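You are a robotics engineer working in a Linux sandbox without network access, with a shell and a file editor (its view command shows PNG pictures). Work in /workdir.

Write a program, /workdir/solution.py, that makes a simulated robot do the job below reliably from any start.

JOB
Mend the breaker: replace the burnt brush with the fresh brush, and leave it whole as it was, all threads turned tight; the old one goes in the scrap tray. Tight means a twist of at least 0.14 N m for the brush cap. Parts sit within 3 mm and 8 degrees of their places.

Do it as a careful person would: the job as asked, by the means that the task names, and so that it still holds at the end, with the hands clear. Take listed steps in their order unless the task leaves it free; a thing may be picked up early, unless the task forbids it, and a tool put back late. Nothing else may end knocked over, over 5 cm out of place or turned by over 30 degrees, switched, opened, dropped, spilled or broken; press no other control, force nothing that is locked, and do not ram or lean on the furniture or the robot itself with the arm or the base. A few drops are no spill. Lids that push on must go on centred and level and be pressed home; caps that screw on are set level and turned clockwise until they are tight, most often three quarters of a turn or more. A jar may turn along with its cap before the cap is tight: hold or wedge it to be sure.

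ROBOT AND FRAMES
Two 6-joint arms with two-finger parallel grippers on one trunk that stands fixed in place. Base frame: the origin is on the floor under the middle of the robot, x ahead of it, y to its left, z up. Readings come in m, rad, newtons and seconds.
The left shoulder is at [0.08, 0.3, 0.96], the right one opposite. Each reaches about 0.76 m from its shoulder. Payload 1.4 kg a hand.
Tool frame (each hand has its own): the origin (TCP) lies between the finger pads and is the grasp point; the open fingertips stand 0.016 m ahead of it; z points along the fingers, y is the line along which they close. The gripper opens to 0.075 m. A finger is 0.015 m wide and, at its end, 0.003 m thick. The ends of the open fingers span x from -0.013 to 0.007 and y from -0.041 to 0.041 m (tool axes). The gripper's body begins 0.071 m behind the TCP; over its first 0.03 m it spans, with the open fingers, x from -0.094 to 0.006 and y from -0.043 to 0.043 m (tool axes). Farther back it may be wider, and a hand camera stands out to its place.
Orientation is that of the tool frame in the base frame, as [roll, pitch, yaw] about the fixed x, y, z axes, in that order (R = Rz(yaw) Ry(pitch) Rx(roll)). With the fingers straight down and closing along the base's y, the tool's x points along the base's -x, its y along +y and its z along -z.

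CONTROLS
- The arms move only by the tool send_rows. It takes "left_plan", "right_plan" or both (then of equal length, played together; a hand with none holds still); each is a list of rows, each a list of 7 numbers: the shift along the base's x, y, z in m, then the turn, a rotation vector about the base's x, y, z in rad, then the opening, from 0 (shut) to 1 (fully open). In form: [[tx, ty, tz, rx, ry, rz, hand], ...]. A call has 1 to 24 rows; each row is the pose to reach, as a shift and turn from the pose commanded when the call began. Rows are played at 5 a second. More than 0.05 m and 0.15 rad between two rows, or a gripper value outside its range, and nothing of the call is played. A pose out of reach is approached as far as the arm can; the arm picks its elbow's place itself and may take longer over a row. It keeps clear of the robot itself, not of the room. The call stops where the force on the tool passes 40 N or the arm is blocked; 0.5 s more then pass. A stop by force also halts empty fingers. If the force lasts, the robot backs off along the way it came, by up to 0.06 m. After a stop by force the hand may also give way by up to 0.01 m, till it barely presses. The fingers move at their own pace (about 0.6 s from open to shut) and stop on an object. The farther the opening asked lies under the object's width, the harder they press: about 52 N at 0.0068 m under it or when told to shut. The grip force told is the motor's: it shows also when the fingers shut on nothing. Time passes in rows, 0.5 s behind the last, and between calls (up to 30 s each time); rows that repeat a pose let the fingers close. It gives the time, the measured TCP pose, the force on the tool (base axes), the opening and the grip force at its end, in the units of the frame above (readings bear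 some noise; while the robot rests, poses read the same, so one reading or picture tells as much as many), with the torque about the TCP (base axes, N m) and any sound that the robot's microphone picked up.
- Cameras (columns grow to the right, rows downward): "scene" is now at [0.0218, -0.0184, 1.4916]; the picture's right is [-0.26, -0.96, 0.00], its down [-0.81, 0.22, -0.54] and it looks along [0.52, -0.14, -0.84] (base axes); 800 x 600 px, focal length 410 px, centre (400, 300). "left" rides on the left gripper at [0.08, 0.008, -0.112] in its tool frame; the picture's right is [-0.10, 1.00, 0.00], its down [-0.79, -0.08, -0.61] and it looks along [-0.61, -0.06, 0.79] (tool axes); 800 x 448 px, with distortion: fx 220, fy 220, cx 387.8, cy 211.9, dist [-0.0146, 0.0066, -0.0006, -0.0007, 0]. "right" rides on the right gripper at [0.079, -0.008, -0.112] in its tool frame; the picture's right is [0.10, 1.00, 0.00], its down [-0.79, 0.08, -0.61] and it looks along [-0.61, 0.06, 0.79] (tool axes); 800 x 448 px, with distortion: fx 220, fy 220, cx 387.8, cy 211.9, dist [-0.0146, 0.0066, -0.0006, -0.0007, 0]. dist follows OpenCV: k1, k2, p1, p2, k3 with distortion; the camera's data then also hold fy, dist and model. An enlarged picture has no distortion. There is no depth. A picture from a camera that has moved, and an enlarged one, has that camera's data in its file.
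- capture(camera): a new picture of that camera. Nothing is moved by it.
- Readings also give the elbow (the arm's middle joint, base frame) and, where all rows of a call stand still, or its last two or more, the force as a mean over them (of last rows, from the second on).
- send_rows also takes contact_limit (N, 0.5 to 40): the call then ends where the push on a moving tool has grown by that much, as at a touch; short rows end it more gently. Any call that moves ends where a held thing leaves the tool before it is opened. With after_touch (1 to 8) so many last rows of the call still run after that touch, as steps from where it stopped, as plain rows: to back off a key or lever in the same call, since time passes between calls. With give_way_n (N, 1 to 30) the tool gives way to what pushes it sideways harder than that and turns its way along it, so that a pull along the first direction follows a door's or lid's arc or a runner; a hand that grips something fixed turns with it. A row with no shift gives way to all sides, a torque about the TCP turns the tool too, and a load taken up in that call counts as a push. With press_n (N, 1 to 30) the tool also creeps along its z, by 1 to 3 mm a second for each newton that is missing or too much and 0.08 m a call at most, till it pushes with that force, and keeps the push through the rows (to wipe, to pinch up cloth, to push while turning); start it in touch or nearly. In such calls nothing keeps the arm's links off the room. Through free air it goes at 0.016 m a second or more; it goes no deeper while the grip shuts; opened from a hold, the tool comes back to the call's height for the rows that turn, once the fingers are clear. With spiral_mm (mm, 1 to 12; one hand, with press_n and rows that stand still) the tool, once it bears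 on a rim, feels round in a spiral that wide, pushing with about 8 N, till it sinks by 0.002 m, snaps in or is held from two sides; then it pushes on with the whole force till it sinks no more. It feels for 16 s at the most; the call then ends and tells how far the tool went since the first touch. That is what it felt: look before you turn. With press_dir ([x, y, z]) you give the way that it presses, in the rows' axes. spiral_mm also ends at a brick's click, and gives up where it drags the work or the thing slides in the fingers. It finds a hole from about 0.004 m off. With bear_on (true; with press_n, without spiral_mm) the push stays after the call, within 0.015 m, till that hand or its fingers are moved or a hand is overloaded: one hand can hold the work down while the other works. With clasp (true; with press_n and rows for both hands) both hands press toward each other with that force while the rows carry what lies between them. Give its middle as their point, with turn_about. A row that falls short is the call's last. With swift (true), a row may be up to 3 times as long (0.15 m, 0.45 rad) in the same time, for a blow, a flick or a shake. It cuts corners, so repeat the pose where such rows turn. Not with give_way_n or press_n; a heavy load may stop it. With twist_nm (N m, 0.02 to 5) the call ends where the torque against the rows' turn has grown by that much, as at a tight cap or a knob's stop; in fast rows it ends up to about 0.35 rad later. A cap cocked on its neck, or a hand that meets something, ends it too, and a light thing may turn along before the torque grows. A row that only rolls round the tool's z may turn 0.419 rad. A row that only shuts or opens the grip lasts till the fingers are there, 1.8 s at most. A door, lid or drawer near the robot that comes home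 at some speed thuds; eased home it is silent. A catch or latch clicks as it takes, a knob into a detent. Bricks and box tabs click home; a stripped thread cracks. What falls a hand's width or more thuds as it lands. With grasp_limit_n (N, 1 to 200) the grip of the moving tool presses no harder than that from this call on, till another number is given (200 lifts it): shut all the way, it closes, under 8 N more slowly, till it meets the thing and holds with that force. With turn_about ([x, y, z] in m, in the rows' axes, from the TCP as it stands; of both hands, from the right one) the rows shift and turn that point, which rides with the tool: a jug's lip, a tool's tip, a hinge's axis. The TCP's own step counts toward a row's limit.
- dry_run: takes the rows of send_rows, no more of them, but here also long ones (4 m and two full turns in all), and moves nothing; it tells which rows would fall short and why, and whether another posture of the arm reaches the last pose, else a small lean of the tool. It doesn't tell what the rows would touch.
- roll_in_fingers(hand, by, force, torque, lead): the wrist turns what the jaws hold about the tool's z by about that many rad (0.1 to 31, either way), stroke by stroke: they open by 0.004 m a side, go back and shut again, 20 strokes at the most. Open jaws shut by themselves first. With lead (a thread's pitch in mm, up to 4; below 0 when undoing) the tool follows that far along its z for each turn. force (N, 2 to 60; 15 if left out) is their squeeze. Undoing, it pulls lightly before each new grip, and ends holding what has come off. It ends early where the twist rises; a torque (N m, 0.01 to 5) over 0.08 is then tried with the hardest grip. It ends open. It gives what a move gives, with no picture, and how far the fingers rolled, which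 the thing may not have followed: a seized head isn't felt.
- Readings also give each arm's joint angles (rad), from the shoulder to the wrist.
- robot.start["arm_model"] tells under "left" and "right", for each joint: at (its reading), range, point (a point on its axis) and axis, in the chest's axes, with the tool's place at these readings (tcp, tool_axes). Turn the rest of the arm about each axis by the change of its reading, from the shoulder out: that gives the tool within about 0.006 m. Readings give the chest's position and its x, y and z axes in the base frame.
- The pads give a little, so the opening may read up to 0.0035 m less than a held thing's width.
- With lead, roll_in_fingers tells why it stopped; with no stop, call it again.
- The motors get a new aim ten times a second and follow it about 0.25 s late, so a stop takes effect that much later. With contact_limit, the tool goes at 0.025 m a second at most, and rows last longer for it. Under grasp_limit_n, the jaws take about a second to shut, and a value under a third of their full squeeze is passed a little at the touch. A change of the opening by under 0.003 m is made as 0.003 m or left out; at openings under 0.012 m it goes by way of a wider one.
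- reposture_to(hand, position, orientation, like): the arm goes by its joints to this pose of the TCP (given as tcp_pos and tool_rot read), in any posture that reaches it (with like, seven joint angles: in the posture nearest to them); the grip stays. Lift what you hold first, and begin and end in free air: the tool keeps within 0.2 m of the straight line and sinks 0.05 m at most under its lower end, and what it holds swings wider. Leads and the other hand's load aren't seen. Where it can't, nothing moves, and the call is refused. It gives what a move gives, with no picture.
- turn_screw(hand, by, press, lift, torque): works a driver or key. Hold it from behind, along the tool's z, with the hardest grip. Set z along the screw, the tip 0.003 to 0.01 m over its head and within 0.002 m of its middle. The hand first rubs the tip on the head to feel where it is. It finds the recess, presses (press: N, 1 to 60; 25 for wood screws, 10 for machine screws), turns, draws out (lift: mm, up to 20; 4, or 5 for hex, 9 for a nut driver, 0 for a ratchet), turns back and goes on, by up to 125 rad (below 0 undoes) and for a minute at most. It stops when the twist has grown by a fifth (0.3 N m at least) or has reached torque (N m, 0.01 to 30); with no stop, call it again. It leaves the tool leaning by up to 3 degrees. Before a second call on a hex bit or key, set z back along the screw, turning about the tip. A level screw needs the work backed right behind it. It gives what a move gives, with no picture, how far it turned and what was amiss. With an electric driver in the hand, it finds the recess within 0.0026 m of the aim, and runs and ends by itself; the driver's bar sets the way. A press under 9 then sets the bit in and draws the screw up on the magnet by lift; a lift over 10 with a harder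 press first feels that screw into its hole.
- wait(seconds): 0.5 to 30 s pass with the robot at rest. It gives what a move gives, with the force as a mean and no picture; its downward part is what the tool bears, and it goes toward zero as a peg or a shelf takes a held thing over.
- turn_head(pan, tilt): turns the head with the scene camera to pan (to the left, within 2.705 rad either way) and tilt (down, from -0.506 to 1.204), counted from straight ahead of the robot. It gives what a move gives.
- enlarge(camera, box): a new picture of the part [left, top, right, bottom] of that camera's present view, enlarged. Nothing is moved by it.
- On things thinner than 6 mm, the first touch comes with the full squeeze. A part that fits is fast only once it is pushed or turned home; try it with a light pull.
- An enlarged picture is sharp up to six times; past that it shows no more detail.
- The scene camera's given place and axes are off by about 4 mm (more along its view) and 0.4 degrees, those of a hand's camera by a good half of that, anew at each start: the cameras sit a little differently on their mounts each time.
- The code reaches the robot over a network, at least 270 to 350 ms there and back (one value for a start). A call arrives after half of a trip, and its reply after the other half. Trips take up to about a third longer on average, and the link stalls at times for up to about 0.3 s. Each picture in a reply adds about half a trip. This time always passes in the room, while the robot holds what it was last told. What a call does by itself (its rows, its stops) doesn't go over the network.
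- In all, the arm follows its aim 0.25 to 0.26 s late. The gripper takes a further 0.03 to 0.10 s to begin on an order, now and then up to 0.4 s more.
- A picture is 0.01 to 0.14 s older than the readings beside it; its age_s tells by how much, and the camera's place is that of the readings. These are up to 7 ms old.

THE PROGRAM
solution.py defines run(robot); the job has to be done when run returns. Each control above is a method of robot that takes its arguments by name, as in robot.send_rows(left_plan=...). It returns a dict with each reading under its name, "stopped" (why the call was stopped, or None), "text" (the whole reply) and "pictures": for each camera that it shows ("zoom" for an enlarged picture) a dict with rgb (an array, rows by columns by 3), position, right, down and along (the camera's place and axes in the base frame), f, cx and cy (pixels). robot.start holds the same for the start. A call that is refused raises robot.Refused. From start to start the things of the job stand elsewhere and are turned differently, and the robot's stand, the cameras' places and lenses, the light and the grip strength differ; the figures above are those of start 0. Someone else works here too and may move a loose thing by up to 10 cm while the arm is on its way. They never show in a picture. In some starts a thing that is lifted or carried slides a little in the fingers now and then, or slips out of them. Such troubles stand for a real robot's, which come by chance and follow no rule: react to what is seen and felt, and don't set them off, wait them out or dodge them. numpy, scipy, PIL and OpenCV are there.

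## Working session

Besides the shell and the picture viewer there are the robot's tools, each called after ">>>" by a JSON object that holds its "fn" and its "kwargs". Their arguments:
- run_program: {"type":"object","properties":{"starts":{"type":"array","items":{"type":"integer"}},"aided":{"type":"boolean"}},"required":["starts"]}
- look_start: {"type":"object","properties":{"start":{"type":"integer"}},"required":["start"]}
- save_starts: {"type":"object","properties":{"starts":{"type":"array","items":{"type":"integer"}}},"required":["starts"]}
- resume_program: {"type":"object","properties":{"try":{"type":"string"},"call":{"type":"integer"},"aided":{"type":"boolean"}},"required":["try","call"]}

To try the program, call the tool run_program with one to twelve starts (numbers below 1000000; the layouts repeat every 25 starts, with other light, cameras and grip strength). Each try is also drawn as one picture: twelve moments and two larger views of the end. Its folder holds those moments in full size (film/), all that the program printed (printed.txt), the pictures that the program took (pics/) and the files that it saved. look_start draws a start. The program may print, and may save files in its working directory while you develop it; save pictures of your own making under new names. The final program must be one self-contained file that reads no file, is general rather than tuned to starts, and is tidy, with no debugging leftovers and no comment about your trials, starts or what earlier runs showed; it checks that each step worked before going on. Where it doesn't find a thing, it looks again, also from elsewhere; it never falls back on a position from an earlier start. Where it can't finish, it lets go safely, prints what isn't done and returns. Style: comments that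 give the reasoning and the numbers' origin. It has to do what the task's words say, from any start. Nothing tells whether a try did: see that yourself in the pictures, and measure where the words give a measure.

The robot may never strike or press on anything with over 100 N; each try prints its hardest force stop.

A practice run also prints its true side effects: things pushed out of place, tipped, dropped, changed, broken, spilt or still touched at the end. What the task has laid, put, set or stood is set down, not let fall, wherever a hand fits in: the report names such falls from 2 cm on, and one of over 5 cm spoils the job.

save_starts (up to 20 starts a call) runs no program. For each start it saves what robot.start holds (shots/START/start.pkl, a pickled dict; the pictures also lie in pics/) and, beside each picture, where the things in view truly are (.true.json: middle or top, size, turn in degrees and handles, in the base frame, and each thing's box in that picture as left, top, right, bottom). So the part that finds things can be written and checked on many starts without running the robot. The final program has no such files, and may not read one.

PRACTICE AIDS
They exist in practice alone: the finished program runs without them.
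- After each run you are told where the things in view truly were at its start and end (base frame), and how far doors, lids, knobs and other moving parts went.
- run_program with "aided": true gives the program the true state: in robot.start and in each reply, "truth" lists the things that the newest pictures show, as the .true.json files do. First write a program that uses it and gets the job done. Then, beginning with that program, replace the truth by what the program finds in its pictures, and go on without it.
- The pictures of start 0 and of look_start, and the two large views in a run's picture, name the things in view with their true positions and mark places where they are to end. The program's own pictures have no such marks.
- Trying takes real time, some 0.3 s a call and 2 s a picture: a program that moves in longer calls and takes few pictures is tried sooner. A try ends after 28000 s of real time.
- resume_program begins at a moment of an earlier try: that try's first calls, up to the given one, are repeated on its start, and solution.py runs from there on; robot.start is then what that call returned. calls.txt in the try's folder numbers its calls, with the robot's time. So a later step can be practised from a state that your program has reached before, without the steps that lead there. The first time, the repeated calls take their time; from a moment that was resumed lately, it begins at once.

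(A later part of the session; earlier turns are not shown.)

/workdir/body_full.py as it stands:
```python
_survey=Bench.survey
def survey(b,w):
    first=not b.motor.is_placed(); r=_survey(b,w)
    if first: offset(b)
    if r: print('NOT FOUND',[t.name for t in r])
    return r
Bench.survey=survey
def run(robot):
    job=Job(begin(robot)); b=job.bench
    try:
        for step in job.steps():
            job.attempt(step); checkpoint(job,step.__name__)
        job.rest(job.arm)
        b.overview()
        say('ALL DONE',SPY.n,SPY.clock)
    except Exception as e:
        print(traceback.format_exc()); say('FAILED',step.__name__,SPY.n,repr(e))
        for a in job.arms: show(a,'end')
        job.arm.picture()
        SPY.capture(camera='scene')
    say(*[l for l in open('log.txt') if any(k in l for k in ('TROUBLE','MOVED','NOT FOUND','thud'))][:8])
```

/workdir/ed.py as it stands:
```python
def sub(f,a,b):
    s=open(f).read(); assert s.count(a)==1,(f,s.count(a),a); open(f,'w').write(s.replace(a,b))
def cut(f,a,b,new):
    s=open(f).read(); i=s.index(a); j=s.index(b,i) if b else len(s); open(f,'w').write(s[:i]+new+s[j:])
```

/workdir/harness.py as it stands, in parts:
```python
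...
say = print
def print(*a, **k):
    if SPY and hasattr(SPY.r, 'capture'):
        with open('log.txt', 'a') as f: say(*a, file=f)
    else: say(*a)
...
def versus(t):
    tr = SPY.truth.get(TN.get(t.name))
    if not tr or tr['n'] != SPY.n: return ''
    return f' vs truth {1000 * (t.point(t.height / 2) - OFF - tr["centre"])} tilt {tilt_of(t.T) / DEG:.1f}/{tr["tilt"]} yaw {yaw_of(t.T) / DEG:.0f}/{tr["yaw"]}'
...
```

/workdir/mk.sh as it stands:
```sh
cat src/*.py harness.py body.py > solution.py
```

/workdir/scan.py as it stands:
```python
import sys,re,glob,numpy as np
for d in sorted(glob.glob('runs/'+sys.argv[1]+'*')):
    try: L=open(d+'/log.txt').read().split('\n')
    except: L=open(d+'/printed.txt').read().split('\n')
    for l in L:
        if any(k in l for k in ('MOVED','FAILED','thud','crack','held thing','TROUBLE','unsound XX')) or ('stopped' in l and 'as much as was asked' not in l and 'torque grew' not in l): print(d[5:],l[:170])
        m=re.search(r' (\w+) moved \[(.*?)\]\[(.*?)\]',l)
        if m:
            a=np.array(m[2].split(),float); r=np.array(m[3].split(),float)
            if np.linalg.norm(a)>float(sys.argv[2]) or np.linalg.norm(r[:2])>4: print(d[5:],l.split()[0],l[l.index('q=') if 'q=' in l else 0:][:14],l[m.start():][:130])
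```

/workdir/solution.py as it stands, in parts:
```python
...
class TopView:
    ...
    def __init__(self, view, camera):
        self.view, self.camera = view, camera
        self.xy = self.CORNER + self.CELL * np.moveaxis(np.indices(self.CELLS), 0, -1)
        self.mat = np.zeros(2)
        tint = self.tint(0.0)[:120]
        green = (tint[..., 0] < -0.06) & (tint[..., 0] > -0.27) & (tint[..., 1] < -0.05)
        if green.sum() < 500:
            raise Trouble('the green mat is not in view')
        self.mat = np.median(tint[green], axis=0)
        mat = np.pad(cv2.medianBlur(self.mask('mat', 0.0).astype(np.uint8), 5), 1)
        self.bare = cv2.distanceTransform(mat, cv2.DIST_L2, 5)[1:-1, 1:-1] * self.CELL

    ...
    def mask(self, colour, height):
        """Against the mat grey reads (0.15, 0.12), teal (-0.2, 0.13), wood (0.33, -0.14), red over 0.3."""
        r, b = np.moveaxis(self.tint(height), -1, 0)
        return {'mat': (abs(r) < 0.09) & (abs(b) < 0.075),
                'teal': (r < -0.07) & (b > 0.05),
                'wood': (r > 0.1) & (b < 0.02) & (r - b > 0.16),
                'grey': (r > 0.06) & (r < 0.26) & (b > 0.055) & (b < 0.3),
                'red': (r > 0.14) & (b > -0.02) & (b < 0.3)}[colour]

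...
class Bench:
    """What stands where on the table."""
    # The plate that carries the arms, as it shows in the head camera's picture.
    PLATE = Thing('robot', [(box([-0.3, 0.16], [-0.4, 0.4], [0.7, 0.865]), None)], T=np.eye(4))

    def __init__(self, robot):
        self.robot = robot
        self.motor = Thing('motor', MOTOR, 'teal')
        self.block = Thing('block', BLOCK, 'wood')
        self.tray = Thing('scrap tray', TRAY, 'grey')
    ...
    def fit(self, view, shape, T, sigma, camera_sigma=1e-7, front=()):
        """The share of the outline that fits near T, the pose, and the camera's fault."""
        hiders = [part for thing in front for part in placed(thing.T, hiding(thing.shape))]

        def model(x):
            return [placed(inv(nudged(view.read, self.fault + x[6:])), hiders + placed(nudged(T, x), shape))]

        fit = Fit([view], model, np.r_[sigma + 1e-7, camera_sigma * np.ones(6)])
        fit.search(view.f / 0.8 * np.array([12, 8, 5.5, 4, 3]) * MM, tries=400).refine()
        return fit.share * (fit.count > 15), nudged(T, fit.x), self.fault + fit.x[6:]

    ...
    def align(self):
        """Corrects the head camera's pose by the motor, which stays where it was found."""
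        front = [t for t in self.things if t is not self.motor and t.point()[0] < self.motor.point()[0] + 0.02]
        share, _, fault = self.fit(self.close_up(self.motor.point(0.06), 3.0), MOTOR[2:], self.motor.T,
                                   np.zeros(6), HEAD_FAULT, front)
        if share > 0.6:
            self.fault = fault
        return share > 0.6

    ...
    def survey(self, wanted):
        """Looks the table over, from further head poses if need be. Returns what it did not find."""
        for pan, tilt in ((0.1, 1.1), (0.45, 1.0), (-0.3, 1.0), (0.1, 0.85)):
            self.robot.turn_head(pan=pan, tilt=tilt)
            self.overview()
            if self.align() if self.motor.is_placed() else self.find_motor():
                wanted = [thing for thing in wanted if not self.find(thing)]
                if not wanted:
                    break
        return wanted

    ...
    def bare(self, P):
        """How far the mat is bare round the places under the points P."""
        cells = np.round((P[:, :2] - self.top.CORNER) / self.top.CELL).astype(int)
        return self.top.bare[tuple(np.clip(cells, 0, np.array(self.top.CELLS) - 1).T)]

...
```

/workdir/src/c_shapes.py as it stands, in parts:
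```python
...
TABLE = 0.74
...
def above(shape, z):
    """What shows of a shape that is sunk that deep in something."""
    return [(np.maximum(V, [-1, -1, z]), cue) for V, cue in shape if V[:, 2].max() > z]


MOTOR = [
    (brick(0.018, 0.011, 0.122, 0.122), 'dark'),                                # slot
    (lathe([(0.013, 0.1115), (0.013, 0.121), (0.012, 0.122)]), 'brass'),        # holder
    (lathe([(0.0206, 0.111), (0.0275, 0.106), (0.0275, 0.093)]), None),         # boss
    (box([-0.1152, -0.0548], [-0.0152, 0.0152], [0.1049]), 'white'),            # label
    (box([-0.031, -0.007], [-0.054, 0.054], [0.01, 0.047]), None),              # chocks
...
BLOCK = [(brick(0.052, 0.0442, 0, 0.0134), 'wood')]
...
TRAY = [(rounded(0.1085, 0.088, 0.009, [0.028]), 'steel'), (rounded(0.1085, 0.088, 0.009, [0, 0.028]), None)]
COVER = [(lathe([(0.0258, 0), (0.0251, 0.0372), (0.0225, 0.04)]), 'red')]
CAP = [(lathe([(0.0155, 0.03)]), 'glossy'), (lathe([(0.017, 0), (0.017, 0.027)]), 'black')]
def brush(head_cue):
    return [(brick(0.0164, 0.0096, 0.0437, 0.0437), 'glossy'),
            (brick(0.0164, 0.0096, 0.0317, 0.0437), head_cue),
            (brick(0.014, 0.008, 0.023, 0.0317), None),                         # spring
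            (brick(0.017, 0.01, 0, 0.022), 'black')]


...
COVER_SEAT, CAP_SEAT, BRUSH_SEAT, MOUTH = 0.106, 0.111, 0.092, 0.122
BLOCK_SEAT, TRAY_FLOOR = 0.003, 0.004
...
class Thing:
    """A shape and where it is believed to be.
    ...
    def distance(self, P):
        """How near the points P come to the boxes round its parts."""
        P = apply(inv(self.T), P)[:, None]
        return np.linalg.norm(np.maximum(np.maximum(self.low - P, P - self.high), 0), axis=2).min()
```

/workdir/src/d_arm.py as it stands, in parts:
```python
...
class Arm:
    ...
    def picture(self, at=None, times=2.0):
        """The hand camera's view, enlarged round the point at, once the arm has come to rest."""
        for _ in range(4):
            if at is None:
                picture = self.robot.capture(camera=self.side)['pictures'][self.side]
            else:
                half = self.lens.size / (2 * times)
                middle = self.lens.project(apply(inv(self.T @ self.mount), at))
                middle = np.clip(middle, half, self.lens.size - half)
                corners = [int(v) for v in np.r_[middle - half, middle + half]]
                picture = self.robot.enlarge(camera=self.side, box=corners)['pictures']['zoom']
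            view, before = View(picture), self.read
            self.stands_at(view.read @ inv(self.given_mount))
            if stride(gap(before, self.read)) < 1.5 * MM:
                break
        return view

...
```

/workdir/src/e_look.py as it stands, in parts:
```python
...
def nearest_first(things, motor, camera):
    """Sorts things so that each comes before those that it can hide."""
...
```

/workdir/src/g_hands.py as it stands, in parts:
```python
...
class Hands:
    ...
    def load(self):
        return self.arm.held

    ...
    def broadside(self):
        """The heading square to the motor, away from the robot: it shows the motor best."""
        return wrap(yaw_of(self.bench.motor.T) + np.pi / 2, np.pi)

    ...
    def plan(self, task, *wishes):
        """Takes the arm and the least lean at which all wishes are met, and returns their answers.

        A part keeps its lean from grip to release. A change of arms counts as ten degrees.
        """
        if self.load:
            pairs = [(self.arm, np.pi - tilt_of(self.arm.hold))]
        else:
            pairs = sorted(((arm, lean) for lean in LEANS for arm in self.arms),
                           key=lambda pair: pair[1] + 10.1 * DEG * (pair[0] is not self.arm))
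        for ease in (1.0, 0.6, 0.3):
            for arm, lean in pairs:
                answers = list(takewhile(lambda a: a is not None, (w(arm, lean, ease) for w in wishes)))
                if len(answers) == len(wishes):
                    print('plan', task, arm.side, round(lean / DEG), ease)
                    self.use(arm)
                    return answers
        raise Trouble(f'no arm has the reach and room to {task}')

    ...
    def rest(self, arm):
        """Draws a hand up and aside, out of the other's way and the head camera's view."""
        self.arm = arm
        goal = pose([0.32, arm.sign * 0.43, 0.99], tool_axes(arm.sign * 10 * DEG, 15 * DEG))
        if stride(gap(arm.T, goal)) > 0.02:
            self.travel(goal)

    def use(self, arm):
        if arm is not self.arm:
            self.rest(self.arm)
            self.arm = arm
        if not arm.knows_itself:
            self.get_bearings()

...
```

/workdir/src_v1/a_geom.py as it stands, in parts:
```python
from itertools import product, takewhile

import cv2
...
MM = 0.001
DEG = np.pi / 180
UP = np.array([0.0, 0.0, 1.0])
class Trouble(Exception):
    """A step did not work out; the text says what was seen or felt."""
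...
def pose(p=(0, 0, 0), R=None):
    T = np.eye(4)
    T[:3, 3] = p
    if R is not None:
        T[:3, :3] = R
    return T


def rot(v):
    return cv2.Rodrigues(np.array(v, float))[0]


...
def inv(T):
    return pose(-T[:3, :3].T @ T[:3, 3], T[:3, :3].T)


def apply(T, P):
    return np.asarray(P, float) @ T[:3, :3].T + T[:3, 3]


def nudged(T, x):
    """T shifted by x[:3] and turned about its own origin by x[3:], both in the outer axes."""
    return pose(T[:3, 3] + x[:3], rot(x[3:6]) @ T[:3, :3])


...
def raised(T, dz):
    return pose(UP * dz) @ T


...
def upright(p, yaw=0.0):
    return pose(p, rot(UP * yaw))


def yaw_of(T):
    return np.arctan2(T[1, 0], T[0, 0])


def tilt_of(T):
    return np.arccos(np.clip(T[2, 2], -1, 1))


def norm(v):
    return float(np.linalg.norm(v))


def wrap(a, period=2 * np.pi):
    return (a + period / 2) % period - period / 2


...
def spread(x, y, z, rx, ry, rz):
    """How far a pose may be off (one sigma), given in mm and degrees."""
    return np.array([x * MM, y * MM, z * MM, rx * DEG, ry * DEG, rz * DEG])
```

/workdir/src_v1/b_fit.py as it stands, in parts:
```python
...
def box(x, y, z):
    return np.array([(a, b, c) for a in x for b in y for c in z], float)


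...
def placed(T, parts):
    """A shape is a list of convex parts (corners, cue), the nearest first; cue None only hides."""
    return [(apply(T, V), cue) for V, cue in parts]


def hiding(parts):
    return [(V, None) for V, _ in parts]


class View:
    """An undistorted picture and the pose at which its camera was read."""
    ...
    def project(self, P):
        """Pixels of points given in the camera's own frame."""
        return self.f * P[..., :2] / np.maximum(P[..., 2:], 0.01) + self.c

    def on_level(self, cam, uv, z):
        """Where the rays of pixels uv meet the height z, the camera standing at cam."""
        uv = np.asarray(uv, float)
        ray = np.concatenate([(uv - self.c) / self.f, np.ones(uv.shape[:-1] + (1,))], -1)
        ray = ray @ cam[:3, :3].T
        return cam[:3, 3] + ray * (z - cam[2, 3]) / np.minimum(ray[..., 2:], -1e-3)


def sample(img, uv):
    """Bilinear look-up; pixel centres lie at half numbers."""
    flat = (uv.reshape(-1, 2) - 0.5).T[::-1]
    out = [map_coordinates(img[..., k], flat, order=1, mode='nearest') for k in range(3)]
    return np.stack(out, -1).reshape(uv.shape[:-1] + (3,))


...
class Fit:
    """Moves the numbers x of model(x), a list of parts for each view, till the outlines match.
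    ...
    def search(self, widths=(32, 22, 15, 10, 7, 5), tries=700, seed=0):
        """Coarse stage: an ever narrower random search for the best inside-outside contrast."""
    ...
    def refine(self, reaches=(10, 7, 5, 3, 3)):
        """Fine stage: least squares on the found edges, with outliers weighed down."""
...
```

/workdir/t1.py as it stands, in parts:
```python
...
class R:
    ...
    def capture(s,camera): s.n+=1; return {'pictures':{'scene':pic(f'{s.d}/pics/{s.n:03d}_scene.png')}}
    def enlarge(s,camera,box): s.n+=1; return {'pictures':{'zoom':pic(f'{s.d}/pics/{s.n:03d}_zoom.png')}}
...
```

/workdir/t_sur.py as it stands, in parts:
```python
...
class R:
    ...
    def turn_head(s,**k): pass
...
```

>>> {"fn": "run_program", "kwargs": {"starts": [107,115,116,117,118,119,200,201,202,203,204,205], "aided": true}}

```text
start 107: the program ran to its end; ended at 765 s after 409 calls; force stops 0; side effects: none; picture: runs/032_start107/film.png
truly, at the start (base frame, m): fresh brush middle [0.485, -0.13, 0.765], turned -81.0 degrees; brush cover middle [0.443, 0.005, 0.866], turned -81.0 degrees; scrap top [0.33, -0.149, 0.744], turned -73.0 degrees; red tray middle [0.326, 0.326, 0.758], turned -81.0 degrees; scrap tray middle [0.33, -0.149, 0.754], turned -73.0 degrees; brush leaflet middle [0.627, 0.129, 0.873], turned -94.0 degrees
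truly, at the end (base frame, m): fresh brush middle [0.443, 0.006, 0.854], turned -81.0 degrees; brush cover middle [0.443, 0.005, 0.866], turned -81.0 degrees; burnt brush middle [0.331, -0.154, 0.766], turned -121.0 degrees; scrap top [0.33, -0.149, 0.744], turned -73.0 degrees; red tray middle [0.326, 0.326, 0.758], turned -81.0 degrees; scrap tray middle [0.33, -0.149, 0.754], turned -73.0 degrees; brush leaflet middle [0.627, 0.129, 0.873], turned -94.0 degrees
ALL DONE 409 764.7
TROUBLE the right arm is at the end of its reach

start 115: the program ran to its end; ended at 659 s after 356 calls; force stops 0; side effects: none; picture: runs/032_start115/film.png
truly, at the start (base frame, m): fresh brush middle [0.485, -0.08, 0.765], turned -81.0 degrees; brush cover middle [0.443, 0.055, 0.866], turned -81.0 degrees; scrap top [0.333, -0.008, 0.744], turned -92.0 degrees; red tray middle [0.326, 0.376, 0.758], turned -81.0 degrees; scrap tray middle [0.333, -0.008, 0.754], turned -92.0 degrees; brush leaflet middle [0.701, 0.125, 0.873], turned -77.0 degrees
truly, at the end (base frame, m): fresh brush middle [0.443, 0.055, 0.854], turned -81.0 degrees; brush cover middle [0.443, 0.055, 0.866], turned -81.0 degrees; burnt brush middle [0.333, -0.008, 0.766], turned -81.0 degrees; scrap top [0.333, -0.008, 0.744], turned -92.0 degrees; red tray middle [0.326, 0.376, 0.758], turned -81.0 degrees
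ALL DONE 356 658.4

start 116: the program ran to its end; ended at 647 s after 342 calls; force stops 0; side effects: none; picture: runs/032_start116/film.png
truly, at the start (base frame, m): fresh brush middle [0.485, -0.03, 0.765], turned -81.0 degrees; brush cover middle [0.443, 0.105, 0.866], turned -81.0 degrees; scrap top [0.377, -0.019, 0.744], turned 14.0 degrees; red tray middle [0.326, 0.426, 0.758], turned -81.0 degrees; brush leaflet middle [0.676, 0.173, 0.873], turned -83.0 degrees; scrap tray middle [0.377, -0.019, 0.754], turned 14.0 degrees
truly, at the end (base frame, m): fresh brush middle [0.443, 0.105, 0.854], turned -81.0 degrees; brush cover middle [0.443, 0.105, 0.866], turned -81.0 degrees; burnt brush middle [0.377, -0.019, 0.766], turned -81.0 degrees; scrap top [0.377, -0.019, 0.744], turned 14.0 degrees; red tray middle [0.326, 0.426, 0.758], turned -81.0 degrees
ALL DONE 342 646.0

start 117: the program ran to its end; ended at 662 s after 355 calls; force stops 0; side effects: none; picture: runs/032_start117/film.png
truly, at the start (base frame, m): fresh brush middle [0.485, 0.02, 0.765], turned -81.0 degrees; brush cover middle [0.443, 0.155, 0.866], turned -81.0 degrees; scrap top [0.351, 0.055, 0.744], turned -153.0 degrees; red tray middle [0.326, 0.476, 0.758], turned -81.0 degrees; brush leaflet middle [0.668, 0.237, 0.873], turned -83.0 degrees; scrap tray middle [0.351, 0.055, 0.754], turned -153.0 degrees
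truly, at the end (base frame, m): fresh brush middle [0.442, 0.155, 0.854], turned -81.0 degrees; brush cover middle [0.443, 0.155, 0.866], turned -81.0 degrees; burnt brush middle [0.352, 0.056, 0.766], turned -81.0 degrees; scrap top [0.351, 0.055, 0.744], turned -153.0 degrees; red tray middle [0.326, 0.476, 0.758], turned -81.0 degrees; brush leaflet middle [0.668, 0.237, 0.873], turned -83.0 degrees; scrap tray middle [0.351, 0.055, 0.754], turned -153.0 degrees
ALL DONE 355 661.2

start 118: the program ran to its end; ended at 700 s after 372 calls; force stops 0; side effects: none; picture: runs/032_start118/film.png
truly, at the start (base frame, m): fresh brush middle [0.485, -0.08, 0.765], turned -81.0 degrees; brush cover middle [0.443, 0.055, 0.866], turned -81.0 degrees; scrap top [0.34, -0.038, 0.744], turned -89.0 degrees; red tray middle [0.326, 0.376, 0.758], turned -81.0 degrees; scrap tray middle [0.34, -0.038, 0.754], turned -89.0 degrees; brush leaflet middle [0.671, 0.091, 0.873], turned -81.0 degrees
truly, at the end (base frame, m): fresh brush middle [0.444, 0.055, 0.854], turned -81.0 degrees; brush cover middle [0.443, 0.055, 0.866], turned -81.0 degrees; burnt brush middle [0.341, -0.039, 0.766], turned -81.0 degrees; scrap top [0.34, -0.038, 0.744], turned -89.0 degrees; red tray middle [0.326, 0.376, 0.758], turned -81.0 degrees
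ALL DONE 372 699.7

start 119: the program ran to its end; ended at 654 s after 363 calls; force stops 0; side effects: none; picture: runs/032_start119/film.png
truly, at the start (base frame, m): fresh brush middle [0.485, -0.18, 0.765], turned -81.0 degrees; brush cover middle [0.443, -0.045, 0.866], turned -81.0 degrees; scrap top [0.337, -0.216, 0.744], turned -48.0 degrees; red tray middle [0.326, 0.276, 0.758], turned -81.0 degrees; scrap tray middle [0.337, -0.216, 0.754], turned -48.0 degrees; brush leaflet middle [0.691, 0.071, 0.873], turned -69.0 degrees
truly, at the end (base frame, m): brush cover middle [0.443, -0.045, 0.866], turned -81.0 degrees; burnt brush middle [0.338, -0.218, 0.766], turned -81.0 degrees; scrap top [0.337, -0.216, 0.744], turned -48.0 degrees; red tray middle [0.326, 0.276, 0.758], turned -81.0 degrees; scrap tray middle [0.337, -0.216, 0.754], turned -48.0 degrees
ALL DONE 363 653.8

start 200: the program ran to its end; ended at 765 s after 418 calls; force stops 0; side effects: none; picture: runs/032_start200/film.png
truly, at the start (base frame, m): fresh brush middle [0.435, -0.08, 0.765], turned -81.0 degrees; brush cover middle [0.393, 0.055, 0.866], turned -81.0 degrees; scrap top [0.288, -0.063, 0.744], turned -75.0 degrees; red tray middle [0.276, 0.376, 0.758], turned -81.0 degrees; scrap tray middle [0.288, -0.063, 0.754], turned -75.0 degrees; brush leaflet middle [0.622, 0.11, 0.873], turned -85.0 degrees
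truly, at the end (base frame, m): fresh brush middle [0.392, 0.055, 0.854], turned -81.0 degrees; brush cover middle [0.393, 0.055, 0.866], turned -81.0 degrees; burnt brush middle [0.287, -0.063, 0.766], turned -51.0 degrees; scrap top [0.288, -0.063, 0.744], turned -75.0 degrees; red tray middle [0.276, 0.376, 0.758], turned -81.0 degrees; scrap tray middle [0.288, -0.063, 0.754], turned -75.0 degrees
ALL DONE 418 764.0

start 201: the program ran to its end; ended at 649 s after 344 calls; force stops 0; side effects: none; picture: runs/032_start201/film.png
truly, at the start (base frame, m): fresh brush middle [0.485, 0.02, 0.765], turned -81.0 degrees; brush cover middle [0.443, 0.155, 0.866], turned -81.0 degrees; scrap top [0.322, -0.016, 0.744], turned -81.0 degrees; red tray middle [0.326, 0.476, 0.758], turned -81.0 degrees; brush leaflet middle [0.674, 0.255, 0.873], turned -77.0 degrees; scrap tray middle [0.322, -0.016, 0.754], turned -81.0 degrees
truly, at the end (base frame, m): fresh brush middle [0.443, 0.155, 0.854], turned -80.0 degrees; brush cover middle [0.443, 0.155, 0.866], turned -81.0 degrees; burnt brush middle [0.322, -0.017, 0.766], turned -82.0 degrees; scrap top [0.322, -0.016, 0.744], turned -81.0 degrees; red tray middle [0.326, 0.476, 0.758], turned -81.0 degrees; brush leaflet middle [0.674, 0.255, 0.873], turned -77.0 degrees
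ALL DONE 344 648.1

start 202: the program ran to its end; ended at 693 s after 385 calls; force stops 0; side effects: none; picture: runs/032_start202/film.png
truly, at the start (base frame, m): fresh brush middle [0.485, -0.08, 0.765], turned -81.0 degrees; brush cover middle [0.443, 0.055, 0.866], turned -81.0 degrees; scrap top [0.351, -0.075, 0.744], turned -84.0 degrees; red tray middle [0.326, 0.376, 0.758], turned -81.0 degrees; scrap tray middle [0.351, -0.075, 0.754], turned -84.0 degrees; brush leaflet middle [0.664, 0.109, 0.873], turned -80.0 degrees
truly, at the end (base frame, m): fresh brush middle [0.443, 0.055, 0.854], turned -81.0 degrees; brush cover middle [0.443, 0.055, 0.866], turned -81.0 degrees; burnt brush middle [0.35, -0.077, 0.766], turned -82.0 degrees; scrap top [0.351, -0.076, 0.744], turned -84.0 degrees; red tray middle [0.326, 0.376, 0.758], turned -81.0 degrees; scrap tray middle [0.351, -0.076, 0.754], turned -84.0 degrees
ALL DONE 385 692.9

start 203: the program ran to its end; ended at 634 s after 356 calls; force stops 0; side effects: none; picture: runs/032_start203/film.png
truly, at the start (base frame, m): fresh brush middle [0.485, 0.02, 0.765], turned -81.0 degrees; brush cover middle [0.443, 0.155, 0.866], turned -81.0 degrees; scrap top [0.307, 0.156, 0.744], turned -46.0 degrees; scrap tray middle [0.307, 0.156, 0.754], turned -46.0 degrees; red tray middle [0.326, 0.476, 0.758], turned -81.0 degrees; brush leaflet middle [0.633, 0.28, 0.873], turned -89.0 degrees
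truly, at the end (base frame, m): fresh brush middle [0.443, 0.155, 0.854], turned -81.0 degrees; brush cover middle [0.443, 0.155, 0.866], turned -81.0 degrees; burnt brush middle [0.307, 0.155, 0.766], turned -81.0 degrees; scrap top [0.307, 0.156, 0.744], turned -46.0 degrees; red tray middle [0.326, 0.476, 0.758], turned -81.0 degrees; scrap tray middle [0.307, 0.156, 0.754], turned -46.0 degrees; brush leaflet middle [0.633, 0.28, 0.873], turned -89.0 degrees
ALL DONE 356 633.5

start 204: the program ran to its end; ended at 671 s after 358 calls; force stops 0; side effects: none; picture: runs/032_start204/film.png
truly, at the start (base frame, m): fresh brush middle [0.535, -0.03, 0.765], turned -81.0 degrees; brush cover middle [0.493, 0.105, 0.866], turned -81.0 degrees; scrap top [0.405, -0.039, 0.744], turned -52.0 degrees; red tray middle [0.376, 0.426, 0.758], turned -81.0 degrees; scrap tray middle [0.405, -0.039, 0.754], turned -52.0 degrees; brush leaflet middle [0.697, 0.148, 0.873], turned -78.0 degrees
truly, at the end (base frame, m): fresh brush middle [0.493, 0.105, 0.854], turned -82.0 degrees; brush cover middle [0.493, 0.105, 0.866], turned -81.0 degrees; burnt brush middle [0.405, -0.04, 0.766], turned -80.0 degrees; scrap top [0.405, -0.039, 0.744], turned -52.0 degrees; red tray middle [0.376, 0.426, 0.758], turned -81.0 degrees
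ALL DONE 358 670.5

start 205: the program ran to its end; ended at 689 s after 383 calls; force stops 0; side effects: none; picture: runs/032_start205/film.png
truly, at the start (base frame, m): fresh brush middle [0.485, -0.08, 0.765], turned -81.0 degrees; brush cover middle [0.443, 0.055, 0.866], turned -81.0 degrees; scrap top [0.32, -0.104, 0.744], turned -76.0 degrees; red tray middle [0.326, 0.376, 0.758], turned -81.0 degrees; scrap tray middle [0.32, -0.104, 0.754], turned -76.0 degrees; brush leaflet middle [0.644, 0.163, 0.873], turned -79.0 degrees
truly, at the end (base frame, m): fresh brush middle [0.443, 0.055, 0.854], turned -81.0 degrees; brush cover middle [0.443, 0.055, 0.866], turned -81.0 degrees; burnt brush middle [0.319, -0.104, 0.766], turned -82.0 degrees; scrap top [0.32, -0.104, 0.744], turned -76.0 degrees; red tray middle [0.326, 0.376, 0.758], turned -81.0 degrees; scrap tray middle [0.32, -0.104, 0.754], turned -76.0 degrees; brush leaflet middle [0.644, 0.163, 0.873], turned -79.0 degrees
ALL DONE 383 688.6
```

```bash
cd /workdir && grep -B7 -A6 -m1 TROUBLE runs/032_start107/log.txt | cut -c1-200; python scan.py 032 4 | cut -c1-200; grep -h "^plan" runs/03[02]_*/log.txt | awk '{print $(NF-1), $NF}' | sort | uniq -c | sort -k2n | tr '\n' ';'; grep -c lowered runs/03[02]_*/log.txt | tr '\n' ' ' | sed 's/runs.//g; s/.log.txt//g'; python - <<'EOF'
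import pickle,numpy as np
s=pickle.load(open('/workdir/shots/0/start.pkl','rb'))
m=s['arm_model']['left']
for a,r,p,x in zip(m['at'],m['range'],m['point'],m['axis']): print(a,np.degrees(r).round(),p,x)
print(m['tcp'],m['tool_axes'])
EOF
```

```text
   find cap 1.0 [272.4  71.5 740. ] [ 0. -0.]
plan move the fresh brush right 15 1.0
   [195] look right q=0.99 try 0/1 d=[-15.6  13.9   4.3][ 2.6 -3.8  1.8] motor:113/0.99
   [196] look right q=0.94 try 0/1 d=[-1.5 -0.1 -0.2][ 0.  -0.6  0. ] motor:253/0.94
   [198] look right q=0.96 try 0/1 d=[-3.2 -2.8  0.3][-0.2 -0.4  0. ] motor:225/0.97 fresh brush:52/0.96 block:77/1.00 | fresh brush moved [ 0.8 -0.4  0. ][-0.  0.  0.] vs truth [ 0.6 -0.  -0.1] tilt 
   [200] look right q=0.93 try 0/1 d=[-0.2  0.1 -0.1][-0.  -0.1  0. ] motor:189/0.96 fresh brush:60/0.93 block:84/1.00 | fresh brush moved [-0.2 -0.   0. ][-0.  0. -0.] vs truth [ 0.4 -0.1 -0.1] tilt 
   [207] look right q=0.96 try 0/1 d=[-2.1 -1.4 -1.5][-0.1  0.2 -0. ] motor:297/0.98 fresh brush:73/0.96 | fresh brush moved [-1.5 -1.4 -1.7][-0.1 -0.4  0.1] vs truth [ 0.3 -0.3  0.7] tilt 0.3/0 yaw 9
TROUBLE the right arm is at the end of its reach
   find scrap tray 0.98 [ 318.6 -150.5  740. ] [-0.1 -0.1]
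   find cover 1.0 [299.3 -20.4 740. ] [ 0.  -0.1]
   find cap 1.0 [272.3  71.4 740. ] [-0.  -0.1]
plan set the fresh brush down right 14 1.0
   [222] look right q=0.88 try 0/1 d=[ 0.9 -2.9  0.3][-0.5 -0.   0. ] motor:240/0.90 fresh brush:75/0.88 | fresh brush moved [ 0.9 -3.   0. ][-0.  -0.2  0.1] vs truth [-0.7 -2.1  1.8] tilt 0.3/1 yaw 1
   [224] NOTE ["stopped in row 13 (right hand): the force on the tool changed by as much as was asked; the commanded pose now lies on the row's line, as far along as the tool got"]
032_start107 TROUBLE the right arm is at the end of its reach
032_start118 [229] q=0.94 try 1/2  cap moved [-2.7 -1.1 -3.7][-1.3 -2.8 -0.2] vs truth [ 0.4 -0.4 -0. ] tilt 3.2/3 yaw -31/-61.0
032_start119 [36] q=0.98 try 0/1  cover moved [-2.8 -1.8  2.7][ 0.7  0.2 -0.2] vs truth [-1.4  0.2  2.2] tilt 0.6/0 yaw -151/-151.0
032_start200 [30] q=0.97 try 0/1  cover moved [-0.3  4.3  1.7][ 0.8  0.1 -0.1] vs truth [-0.9  0.9  1.4] tilt 0.9/0 yaw -162/-161.0
      1 10 0.6;     81 10 1.0;      1 11 1.0;      1 14 1.0;     50 15 1.0;      1 20 0.6;     22 20 1.0;      1 25 0.6;      7 25 1.0;      3 30 1.0;      2 35 0.6;      1 40 1.0;030_start101:3 030_start102:3 030_start103:3 030_start104:3 030_start105:3 030_start106:3 030_start107:0 030_start109:3 030_start110:4 030_start111:3 030_start113:3 030_start114:3 032_start107:3 032_start115:3 032_start116:3 032_start117:3 032_start118:3 032_start119:3 032_start200:5 032_start201:3 032_start202:3 032_start203:3 032_start204:3 032_start205:3 0.00628 [-148.  173.] [0.06, 0.3, -0.0409] [0.0, 0.0, -1.0]
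0.46251 [-88. 118.] [0.08, 0.2998, 0.0] [0.0064, 1.0, 0.0]
0.0 [0. 0.] [0.08, 0.2998, 0.0] [0.0, 0.0, 0.0]
1.62316 [  2. 175.] [0.1978, 0.2991, 0.2363] [0.0064, 1.0, 0.0]
1.07233 [-88.  88.] [0.4406, 0.2976, 0.1678] [0.0064, 1.0, 0.0]
1.5612 [  2. 178.] [0.4789, 0.2973, 0.0932] [0.9998, -0.0064, -0.0163]
-0.00785 [-118.  118.] [0.4388, 0.2973, 0.0586] [0.0164, 0.0095, 0.9998]
[0.3927, 0.2966, -0.0717] [[-0.9998, 0.0141, 0.0162], [0.014, 0.9999, -0.0097], [-0.0164, -0.0095, -0.9998]]
```

```bash
cd /workdir && python - <<'EOF'
from ed import sub
sub('src/g_hands.py', """                    self.use(arm)
                    return answers
""", """                    stands = arm.knows_itself       # else its reach may turn out 2 cm shorter
                    self.use(arm)
                    return answers if stands else self.plan(task, *wishes)
""")
EOF
cat > body.py <<'EOF'
def run(robot):
    say([l for l in robot.start['text'].split('\n') if l.startswith(('left_tcp','left_grip','left_fing','stopped','heard','clock'))])
    r=robot.capture(camera='left'); say([t for t in r['truth'] if 'cover' in t['name']])
    cv2.imwrite('z.png',r['pictures']['left']['rgb'][...,::-1])
EOF
sh mk.sh
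```

```text
(no output)
```

>>> {"fn": "resume_program", "kwargs": {"try": "030_start102", "call": 28, "aided": true}}

```text
start 102: the program ran to its end; ended at 45 s after 1 calls; force stops 0; side effects: none; picture: runs/033_start102/film.png
truly, at the start (base frame, m): fresh brush middle [0.485, -0.08, 0.765], turned -81.0 degrees; brush cover middle [0.443, 0.055, 0.866], turned -81.0 degrees; scrap top [0.351, -0.075, 0.744], turned -84.0 degrees; red tray middle [0.326, 0.376, 0.758], turned -81.0 degrees; scrap tray middle [0.351, -0.075, 0.754], turned -84.0 degrees; brush leaflet middle [0.664, 0.109, 0.873], turned -80.0 degrees
truly, at the end (base frame, m): fresh brush middle [0.485, -0.08, 0.765], turned -81.0 degrees; brush cap middle [0.443, 0.055, 0.866], turned -81.0 degrees; brush cover middle [0.285, 0.029, 0.76], turned -159.0 degrees; scrap top [0.351, -0.075, 0.744], turned -84.0 degrees; scrap tray middle [0.351, -0.075, 0.754], turned -84.0 degrees; red tray middle [0.326, 0.376, 0.758], turned -81.0 degrees; brush leaflet middle [0.664, 0.109, 0.873], turned -80.0 degrees
['clock: 44.5', 'left_tcp_pos: [0.2814, 0.0321, 0.8129]', 'left_gripper_width: 0.0184', 'left_finger_force: 0.2', 'stopped in row 5 (left hand): the held thing left the tool; the commanded pose is now the measured one']
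[{'name': 'brush cover', 'centre': [0.285, 0.029, 0.76], 'size': [0.051, 0.051, 0.04], 'yaw': -159.0, 'tilt': 0, 'foot_top_z': [0.74, 0.78]}]
```

>>> {"fn": "resume_program", "kwargs": {"try": "030_start102", "call": 27, "aided": true}}

```text
start 102: the program ran to its end; ended at 43 s after 1 calls; force stops 0; side effects: br cover is still touched; picture: runs/034_start102/film.png
truly, at the start (base frame, m): fresh brush middle [0.485, -0.08, 0.765], turned -81.0 degrees; brush cover middle [0.443, 0.055, 0.866], turned -81.0 degrees; scrap top [0.351, -0.075, 0.744], turned -84.0 degrees; red tray middle [0.326, 0.376, 0.758], turned -81.0 degrees; scrap tray middle [0.351, -0.075, 0.754], turned -84.0 degrees; brush leaflet middle [0.664, 0.109, 0.873], turned -80.0 degrees
truly, at the end (base frame, m): fresh brush middle [0.485, -0.08, 0.765], turned -81.0 degrees; brush cap middle [0.443, 0.055, 0.866], turned -81.0 degrees; brush cover middle [0.287, 0.029, 0.866], turned -161.0 degrees; scrap top [0.351, -0.075, 0.744], turned -84.0 degrees; scrap tray middle [0.351, -0.075, 0.754], turned -84.0 degrees; red tray middle [0.326, 0.376, 0.758], turned -81.0 degrees; brush leaflet middle [0.664, 0.109, 0.873], turned -80.0 degrees
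['clock: 42.5', 'left_tcp_pos: [0.2833, 0.0325, 0.8698]', 'left_gripper_width: 0.0502', 'left_finger_force: 39.8']
[{'name': 'brush cover', 'centre': [0.287, 0.029, 0.866], 'size': [0.051, 0.051, 0.04], 'yaw': -161.0, 'tilt': 1, 'foot_top_z': [0.846, 0.887]}]
```

```bash
cd /workdir && cp body_full.py body.py && rm -rf src_v2 && cp -r src src_v2 && cp harness.py harness_v2.py && cat > src/f_bench.py <<'EOF'
# ---------------------------------------------------------------- the table as a whole

HEAD_FAULT = spread(4, 4, 5, 0.4, 0.4, 0.4)     # as the robot's description gives it


class Overview:
    """A camera's picture laid flat on the table, with its colours taken against the mat's.

    fault is the nudge from the camera's given pose to its true one.
    """
    CELL, CORNER, CELLS = 0.0025, np.array([0.15, -0.5]), (240, 440)

    def __init__(self, robot, camera, fault):
        self.robot, self.camera, self.fault = robot, camera, fault
        self.view = View(robot.capture(camera=camera)['pictures'][camera])
        self.xy = self.CORNER + self.CELL * np.moveaxis(np.indices(self.CELLS), 0, -1)
        self.mat = np.zeros(2)
        tint = self.tint(0.0)[:120]
        green = (tint[..., 0] < -0.06) & (tint[..., 0] > -0.27) & (tint[..., 1] < -0.05)
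        if green.sum() < 500:
            raise Trouble('the green mat is not in view')
        self.mat = np.median(tint[green], axis=0)
        mat = np.pad(cv2.medianBlur(self.mask('mat', 0.0).astype(np.uint8), 5), 1)
        self.bare = cv2.distanceTransform(mat, cv2.DIST_L2, 5)[1:-1, 1:-1] * self.CELL

    @property
    def eye(self):
        return nudged(self.view.read, self.fault)

    def flat(self, height):
        """The log colours of what stands that high over each cell; nan outside the picture."""
        uv = self.view.project(apply(inv(self.eye), np.dstack([self.xy, np.full(self.CELLS, TABLE + height)])))
        return np.where(((uv > 0) & (uv < self.view.size)).all(2)[..., None], sample(self.view.log, uv), np.nan)

    def tint(self, height):
        """log(R/G) and log(B/G), less the mat's."""
        log = self.flat(height)
        return log[..., [0, 2]] - log[..., [1]] - self.mat

    def mask(self, colour, height):
        """Against the mat grey reads (0.15, 0.12), teal (-0.2, 0.13), wood (0.33, -0.14), red over 0.3."""
        r, b = np.moveaxis(self.tint(height), -1, 0)
        return {'mat': (abs(r) < 0.09) & (abs(b) < 0.075),
                'teal': (r < -0.07) & (b > 0.05),
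                'wood': (r > 0.1) & (b < 0.02) & (r - b > 0.16),
                'grey': (r > 0.06) & (r < 0.26) & (b > 0.055) & (b < 0.3),
                'red': (r > 0.14) & (b > -0.02) & (b < 0.3)}[colour]

    def patches(self, mask, length, width, most=4):
        """The best poses of a rectangle that the mask fills, with none of it round about."""
        n = int((length / 2 + 0.035) / self.CELL)
        grid = self.CELL * np.moveaxis(np.indices((2 * n + 1,) * 2) - n, 0, -1)
        yaws = np.arange(0, 180, 10) * DEG if length > width else [0.0]
        scores = []
        for yaw in yaws:
            out = (abs(grid @ rot(UP * yaw)[:2, :2]) - [length / 2, width / 2]).max(2)
            inside, ring = out <= 0, (out > 0.004) & (out < 0.016)
            scores.append(cv2.filter2D(mask.astype(np.float32), -1, inside / inside.sum() - ring / ring.sum()))
        best, which, found = np.max(scores, 0), np.argmax(scores, 0), []
        for _ in range(most):
            cell = np.unravel_index(best.argmax(), best.shape)
            if best[cell] > 0.15:
                found.append(upright([*self.xy[cell], TABLE], yaws[which[cell]]))
            best[np.linalg.norm(self.xy - self.xy[cell], axis=2) < max(width, 0.03)] = -1
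        return found

    def close_up(self, point, times):
        corners = self.view.window(apply(inv(self.view.read), point), times)
        return View(self.robot.enlarge(camera=self.camera, box=corners)['pictures']['zoom'])

    def fit(self, view, shape, T, sigma, camera_sigma=0.0, front=()):
        """The share of the outline that fits near T, the pose, and the camera's fault."""
        hiders = [part for thing in front for part in placed(thing.T, hiding(thing.shape))]

        def model(x):
            return [placed(inv(nudged(view.read, self.fault + x[6:])), hiders + placed(nudged(T, x), shape))]

        fit = Fit([view], model, np.r_[sigma, camera_sigma * np.ones(6)] + 1e-7)
        pixels_per_mm = view.f * MM / norm(T[:3, 3] - view.read[:3, 3])
        fit.search(pixels_per_mm * np.array([12, 8, 5.5, 4, 3]), tries=400).refine()
        return Match(fit.share * (fit.count > 15), nudged(T, fit.x), self.fault + fit.x[6:])


Match = namedtuple('Match', 'share T fault')


def best_of(matches):
    return max(matches, key=lambda match: match.share, default=Match(0.0, None, None))


class Bench:
    """What stands where on the table."""
    # The plate that carries the arms, as it shows in the head camera's picture.
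    PLATE = Thing('robot', [(box([-0.3, 0.16], [-0.4, 0.4], [0.7, 0.865]), None)], T=np.eye(4))

    def __init__(self, robot):
        self.robot = robot
        self.motor = Thing('motor', MOTOR, 'teal')
        self.block = Thing('block', BLOCK, 'wood')
        self.tray = Thing('scrap tray', TRAY, 'grey')
        # The grips keep the fingertips 3 mm or more over whatever the part sits in.
        self.cover = Part('cover', COVER, 'red', COVER_SEAT, 0.019, [0.0505])
        self.cap = Part('cap', CAP, 'grey', CAP_SEAT, 0.015, [0.0335])
        self.burnt = Part('burnt brush', brush('glossy'), 'grey', BRUSH_SEAT, 0.042, [0.0165, 0.0097])
        self.fresh = Part('fresh brush', brush('brass'), 'grey', BRUSH_SEAT, 0.042, [0.0165, 0.0097])
        self.things = [self.motor, self.block, self.tray, self.cover, self.cap, self.burnt, self.fresh]
        self.top = self.untouched = None        # the head's latest overview, and its first

    def seat(self, part):
        return raised(self.motor.T, part.seat)

    @property
    def broadside(self):
        """The heading square to the motor, away from the robot: it shows the motor best."""
        return wrap(yaw_of(self.motor.T) + np.pi / 2, np.pi)

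    def beyond(self, P):
        """How far points lie behind the motor's axis."""
        return (P - self.motor.point()) @ rot(UP * self.broadside)[:, 0]

    def is_on_motor(self, part):
        return norm((part.point() - self.motor.point())[:2]) < 0.008

    def showing(self, thing, T, eye):
        """The parts of a thing's shape that show when it stands at T."""
        if not isinstance(thing, Part):
            return thing.shape
        sunk = 0.0
        for socket, mouth in ((self.motor, MOUTH), (self.block, self.block.height)):
            if not thing.is_round and norm((T[:3, 3] - socket.point())[:2]) < 0.005 and tilt_of(T) < 0.2:
                sunk = TABLE + mouth - T[2, 3]
        return facing(above(thing.shape, sunk) if sunk > 0.005 else thing.shape, apply(inv(T), eye[:3, 3]))

    # -- finding

    def find_motor(self):
        top, shape = self.top, placed(pose(UP * COVER_SEAT), COVER[:1]) + MOTOR[2:]
        for T in top.patches(top.mask('teal', 0.065), 0.17, 0.09):
            view = top.close_up(T[:3, 3] + UP * 0.06, 3.5)
            # The teal housing's middle lies 45 mm behind the holder, one way or the other.
            ways = [T @ upright([0, 0, 0], flip) @ pose([0.045, 0, 0]) for flip in (0, np.pi)]
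            match = best_of(top.fit(view, shape, way, spread(8, 8, 0, 0, 0, 6), HEAD_FAULT) for way in ways)
            if match.share > 0.6:
                self.motor.T, top.fault, self.untouched = match.T, match.fault, top
                for part in (self.cover, self.cap, self.burnt):
                    part.T = self.seat(part)
                return True
        return False

    def align(self):
        """Corrects the head camera's pose by the motor, which stays where it was found."""
        top, motor = self.top, self.motor
        front = [t for t in self.things if t is not motor and t.point()[0] < motor.point()[0] + 0.02]
        match = top.fit(top.close_up(motor.point(0.06), 3.0), MOTOR[2:], motor.T, np.zeros(6), HEAD_FAULT, front)
        if match.share > 0.6:
            top.fault = match.fault
        return match.share > 0.6

    def match(self, top, thing, guesses, sigma):
        """The best fit of a thing's outline near some poses at one place."""
        view = top.close_up(apply(guesses[0], UP * thing.height / 2), 5.0)
        believed, thing.T = thing.T, guesses[0]
        order = nearest_first(self.things, self.motor, top.eye)
        thing.T = believed
        return best_of(top.fit(view, self.showing(thing, T, top.eye), T, sigma, front=order[:order.index(thing)])
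                       for T in guesses)

    def guesses(self, top, thing):
        """Lists of poses, with their spread, for each place at which a thing may be."""
        size = (thing.high.max(0) - thing.low.min(0))[:2].round(3)
        places = top.patches(top.mask(thing.colour, 0.6 * thing.height), *size)
        if not isinstance(thing, Part):
            # The block and the tray are so near square that either way round is tried.
            return [([T, T @ upright([0, 0, 0], np.pi / 2)], spread(5, 5, 0, 0, 0, 10)) for T in places]
        seats = [self.seat(thing)] + [raised(self.block.T, BLOCK_SEAT)] * (thing is self.fresh)
        changed = abs(top.flat(size[1] / 2) - self.untouched.flat(size[1] / 2)).max(2) > 0.15
        points = []
        for T in top.patches(changed, thing.height, size[0], 6) + places:
            taken = [t.point(t.height / 2) for t in self.things if isinstance(t, Part) and t is not thing]
            if all(norm((T[:3, 3] - point)[:2]) > 0.02 for point in points + taken):
                points.append(T[:3, 3])
        points.sort(key=lambda point: norm(point - thing.point()))
        return ([([T], spread(1, 1, 3, 2, 2, 2)) for T in seats]
                + [([thing.resting(point, R) for R in thing.attitudes()], spread(7, 7, 2, 4, 4, 15))
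                   for point in points])

    def find(self, top, thing):
        """Finds a thing where it was, or else wherever and however it has come to rest."""
        best = best_of([])
        if not thing.lost:
            best = self.match(top, thing, [thing.T], spread(4, 4, 0, 0, 0, 6))
        if best.share < 0.6:
            for guesses, sigma in self.guesses(top, thing):
                best = best_of([best, self.match(top, thing, guesses, sigma)])
                if best.share > 0.9:
                    break
        print('   find', top.camera, thing.name, thing.lost, round(best.share, 2), versus(thing, best.T))
        if best.share > 0.6:
            thing.T, thing.lost = best.T, False
        return best.share > 0.6

    def survey(self, wanted):
        """Looks the table over, from further head poses if need be. Returns what it did not find."""
        for pan, tilt in ((0.1, 1.1), (0.45, 1.0), (-0.3, 1.0)):
            self.robot.turn_head(pan=pan, tilt=tilt)
            self.top = Overview(self.robot, 'scene', self.top.fault if self.top else np.zeros(6))
            if self.align() if self.untouched else self.find_motor():
                wanted = [thing for thing in wanted if not self.find(self.top, thing)]
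                if not wanted:
                    break
        if not self.untouched:
            raise Trouble('the motor is not in view')
        return wanted

    # -- room

    def room(self, P, but=()):
        """How near the points P come to anything known on the table, or to the robot."""
        return min(t.distance(P) for t in self.things + [self.PLATE] if t not in but)

    def bare(self, P):
        """How far the mat is bare round the places under the points P."""
        cells = np.round((P[:, :2] - self.top.CORNER) / self.top.CELL).astype(int)
        return self.top.bare[tuple(np.clip(cells, 0, np.array(self.top.CELLS) - 1).T)].min(initial=1.0)

    def free_spots(self, part):
        """Places to park a part at, the nearest to the holder first.

        All are on the robot's side of the motor, away from the leaflet that stands behind it.
        """
        xy = self.top.xy[::6, ::6][self.top.bare[::6, ::6] >= 0.04]
        spots = sorted(np.c_[xy, np.full(len(xy), TABLE)], key=lambda spot: norm(spot - self.motor.point()))
        spots = (spot for spot in spots if self.beyond(spot) < 0 and self.room(spot[None], [part]) > 0.055)
        return list(islice(spots, 40))


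EOF
python - <<'EOF'
from ed import sub,cut
sub('src/a_geom.py',"from itertools import product, takewhile\n","from collections import namedtuple\nfrom contextlib import suppress\nfrom itertools import islice, product, takewhile\n")
sub('src/b_fit.py',"""    def on_level(self, cam, uv, z):
        \"\"\"Where the rays of pixels uv meet the height z, the camera standing at cam.\"\"\"
        uv = np.asarray(uv, float)
        ray = np.concatenate([(uv - self.c) / self.f, np.ones(uv.shape[:-1] + (1,))], -1)
        ray = ray @ cam[:3, :3].T
        return cam[:3, 3] + ray * (z - cam[2, 3]) / np.minimum(ray[..., 2:], -1e-3)
""","""    def window(self, point, times):
        \"\"\"The box to enlarge round a point that is given in the camera's own frame.\"\"\"
        half = self.size / (2 * times)
        middle = np.clip(self.project(point), half, self.size - half)
        return [int(v) for v in np.r_[middle - half, middle + half]]
""")
sub('src/d_arm.py',"""                half = self.lens.size / (2 * times)
                middle = self.lens.project(apply(inv(self.T @ self.mount), at))
                middle = np.clip(middle, half, self.lens.size - half)
                corners = [int(v) for v in np.r_[middle - half, middle + half]]
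""","""                corners = self.lens.window(apply(inv(self.eye), at), times)
""")
EOF
grep -n "on_level" src/*.py; grep -n "bore\|inner\|0.0135\|0.0225" fitdims*.py | head
```

```text
(no output)
```

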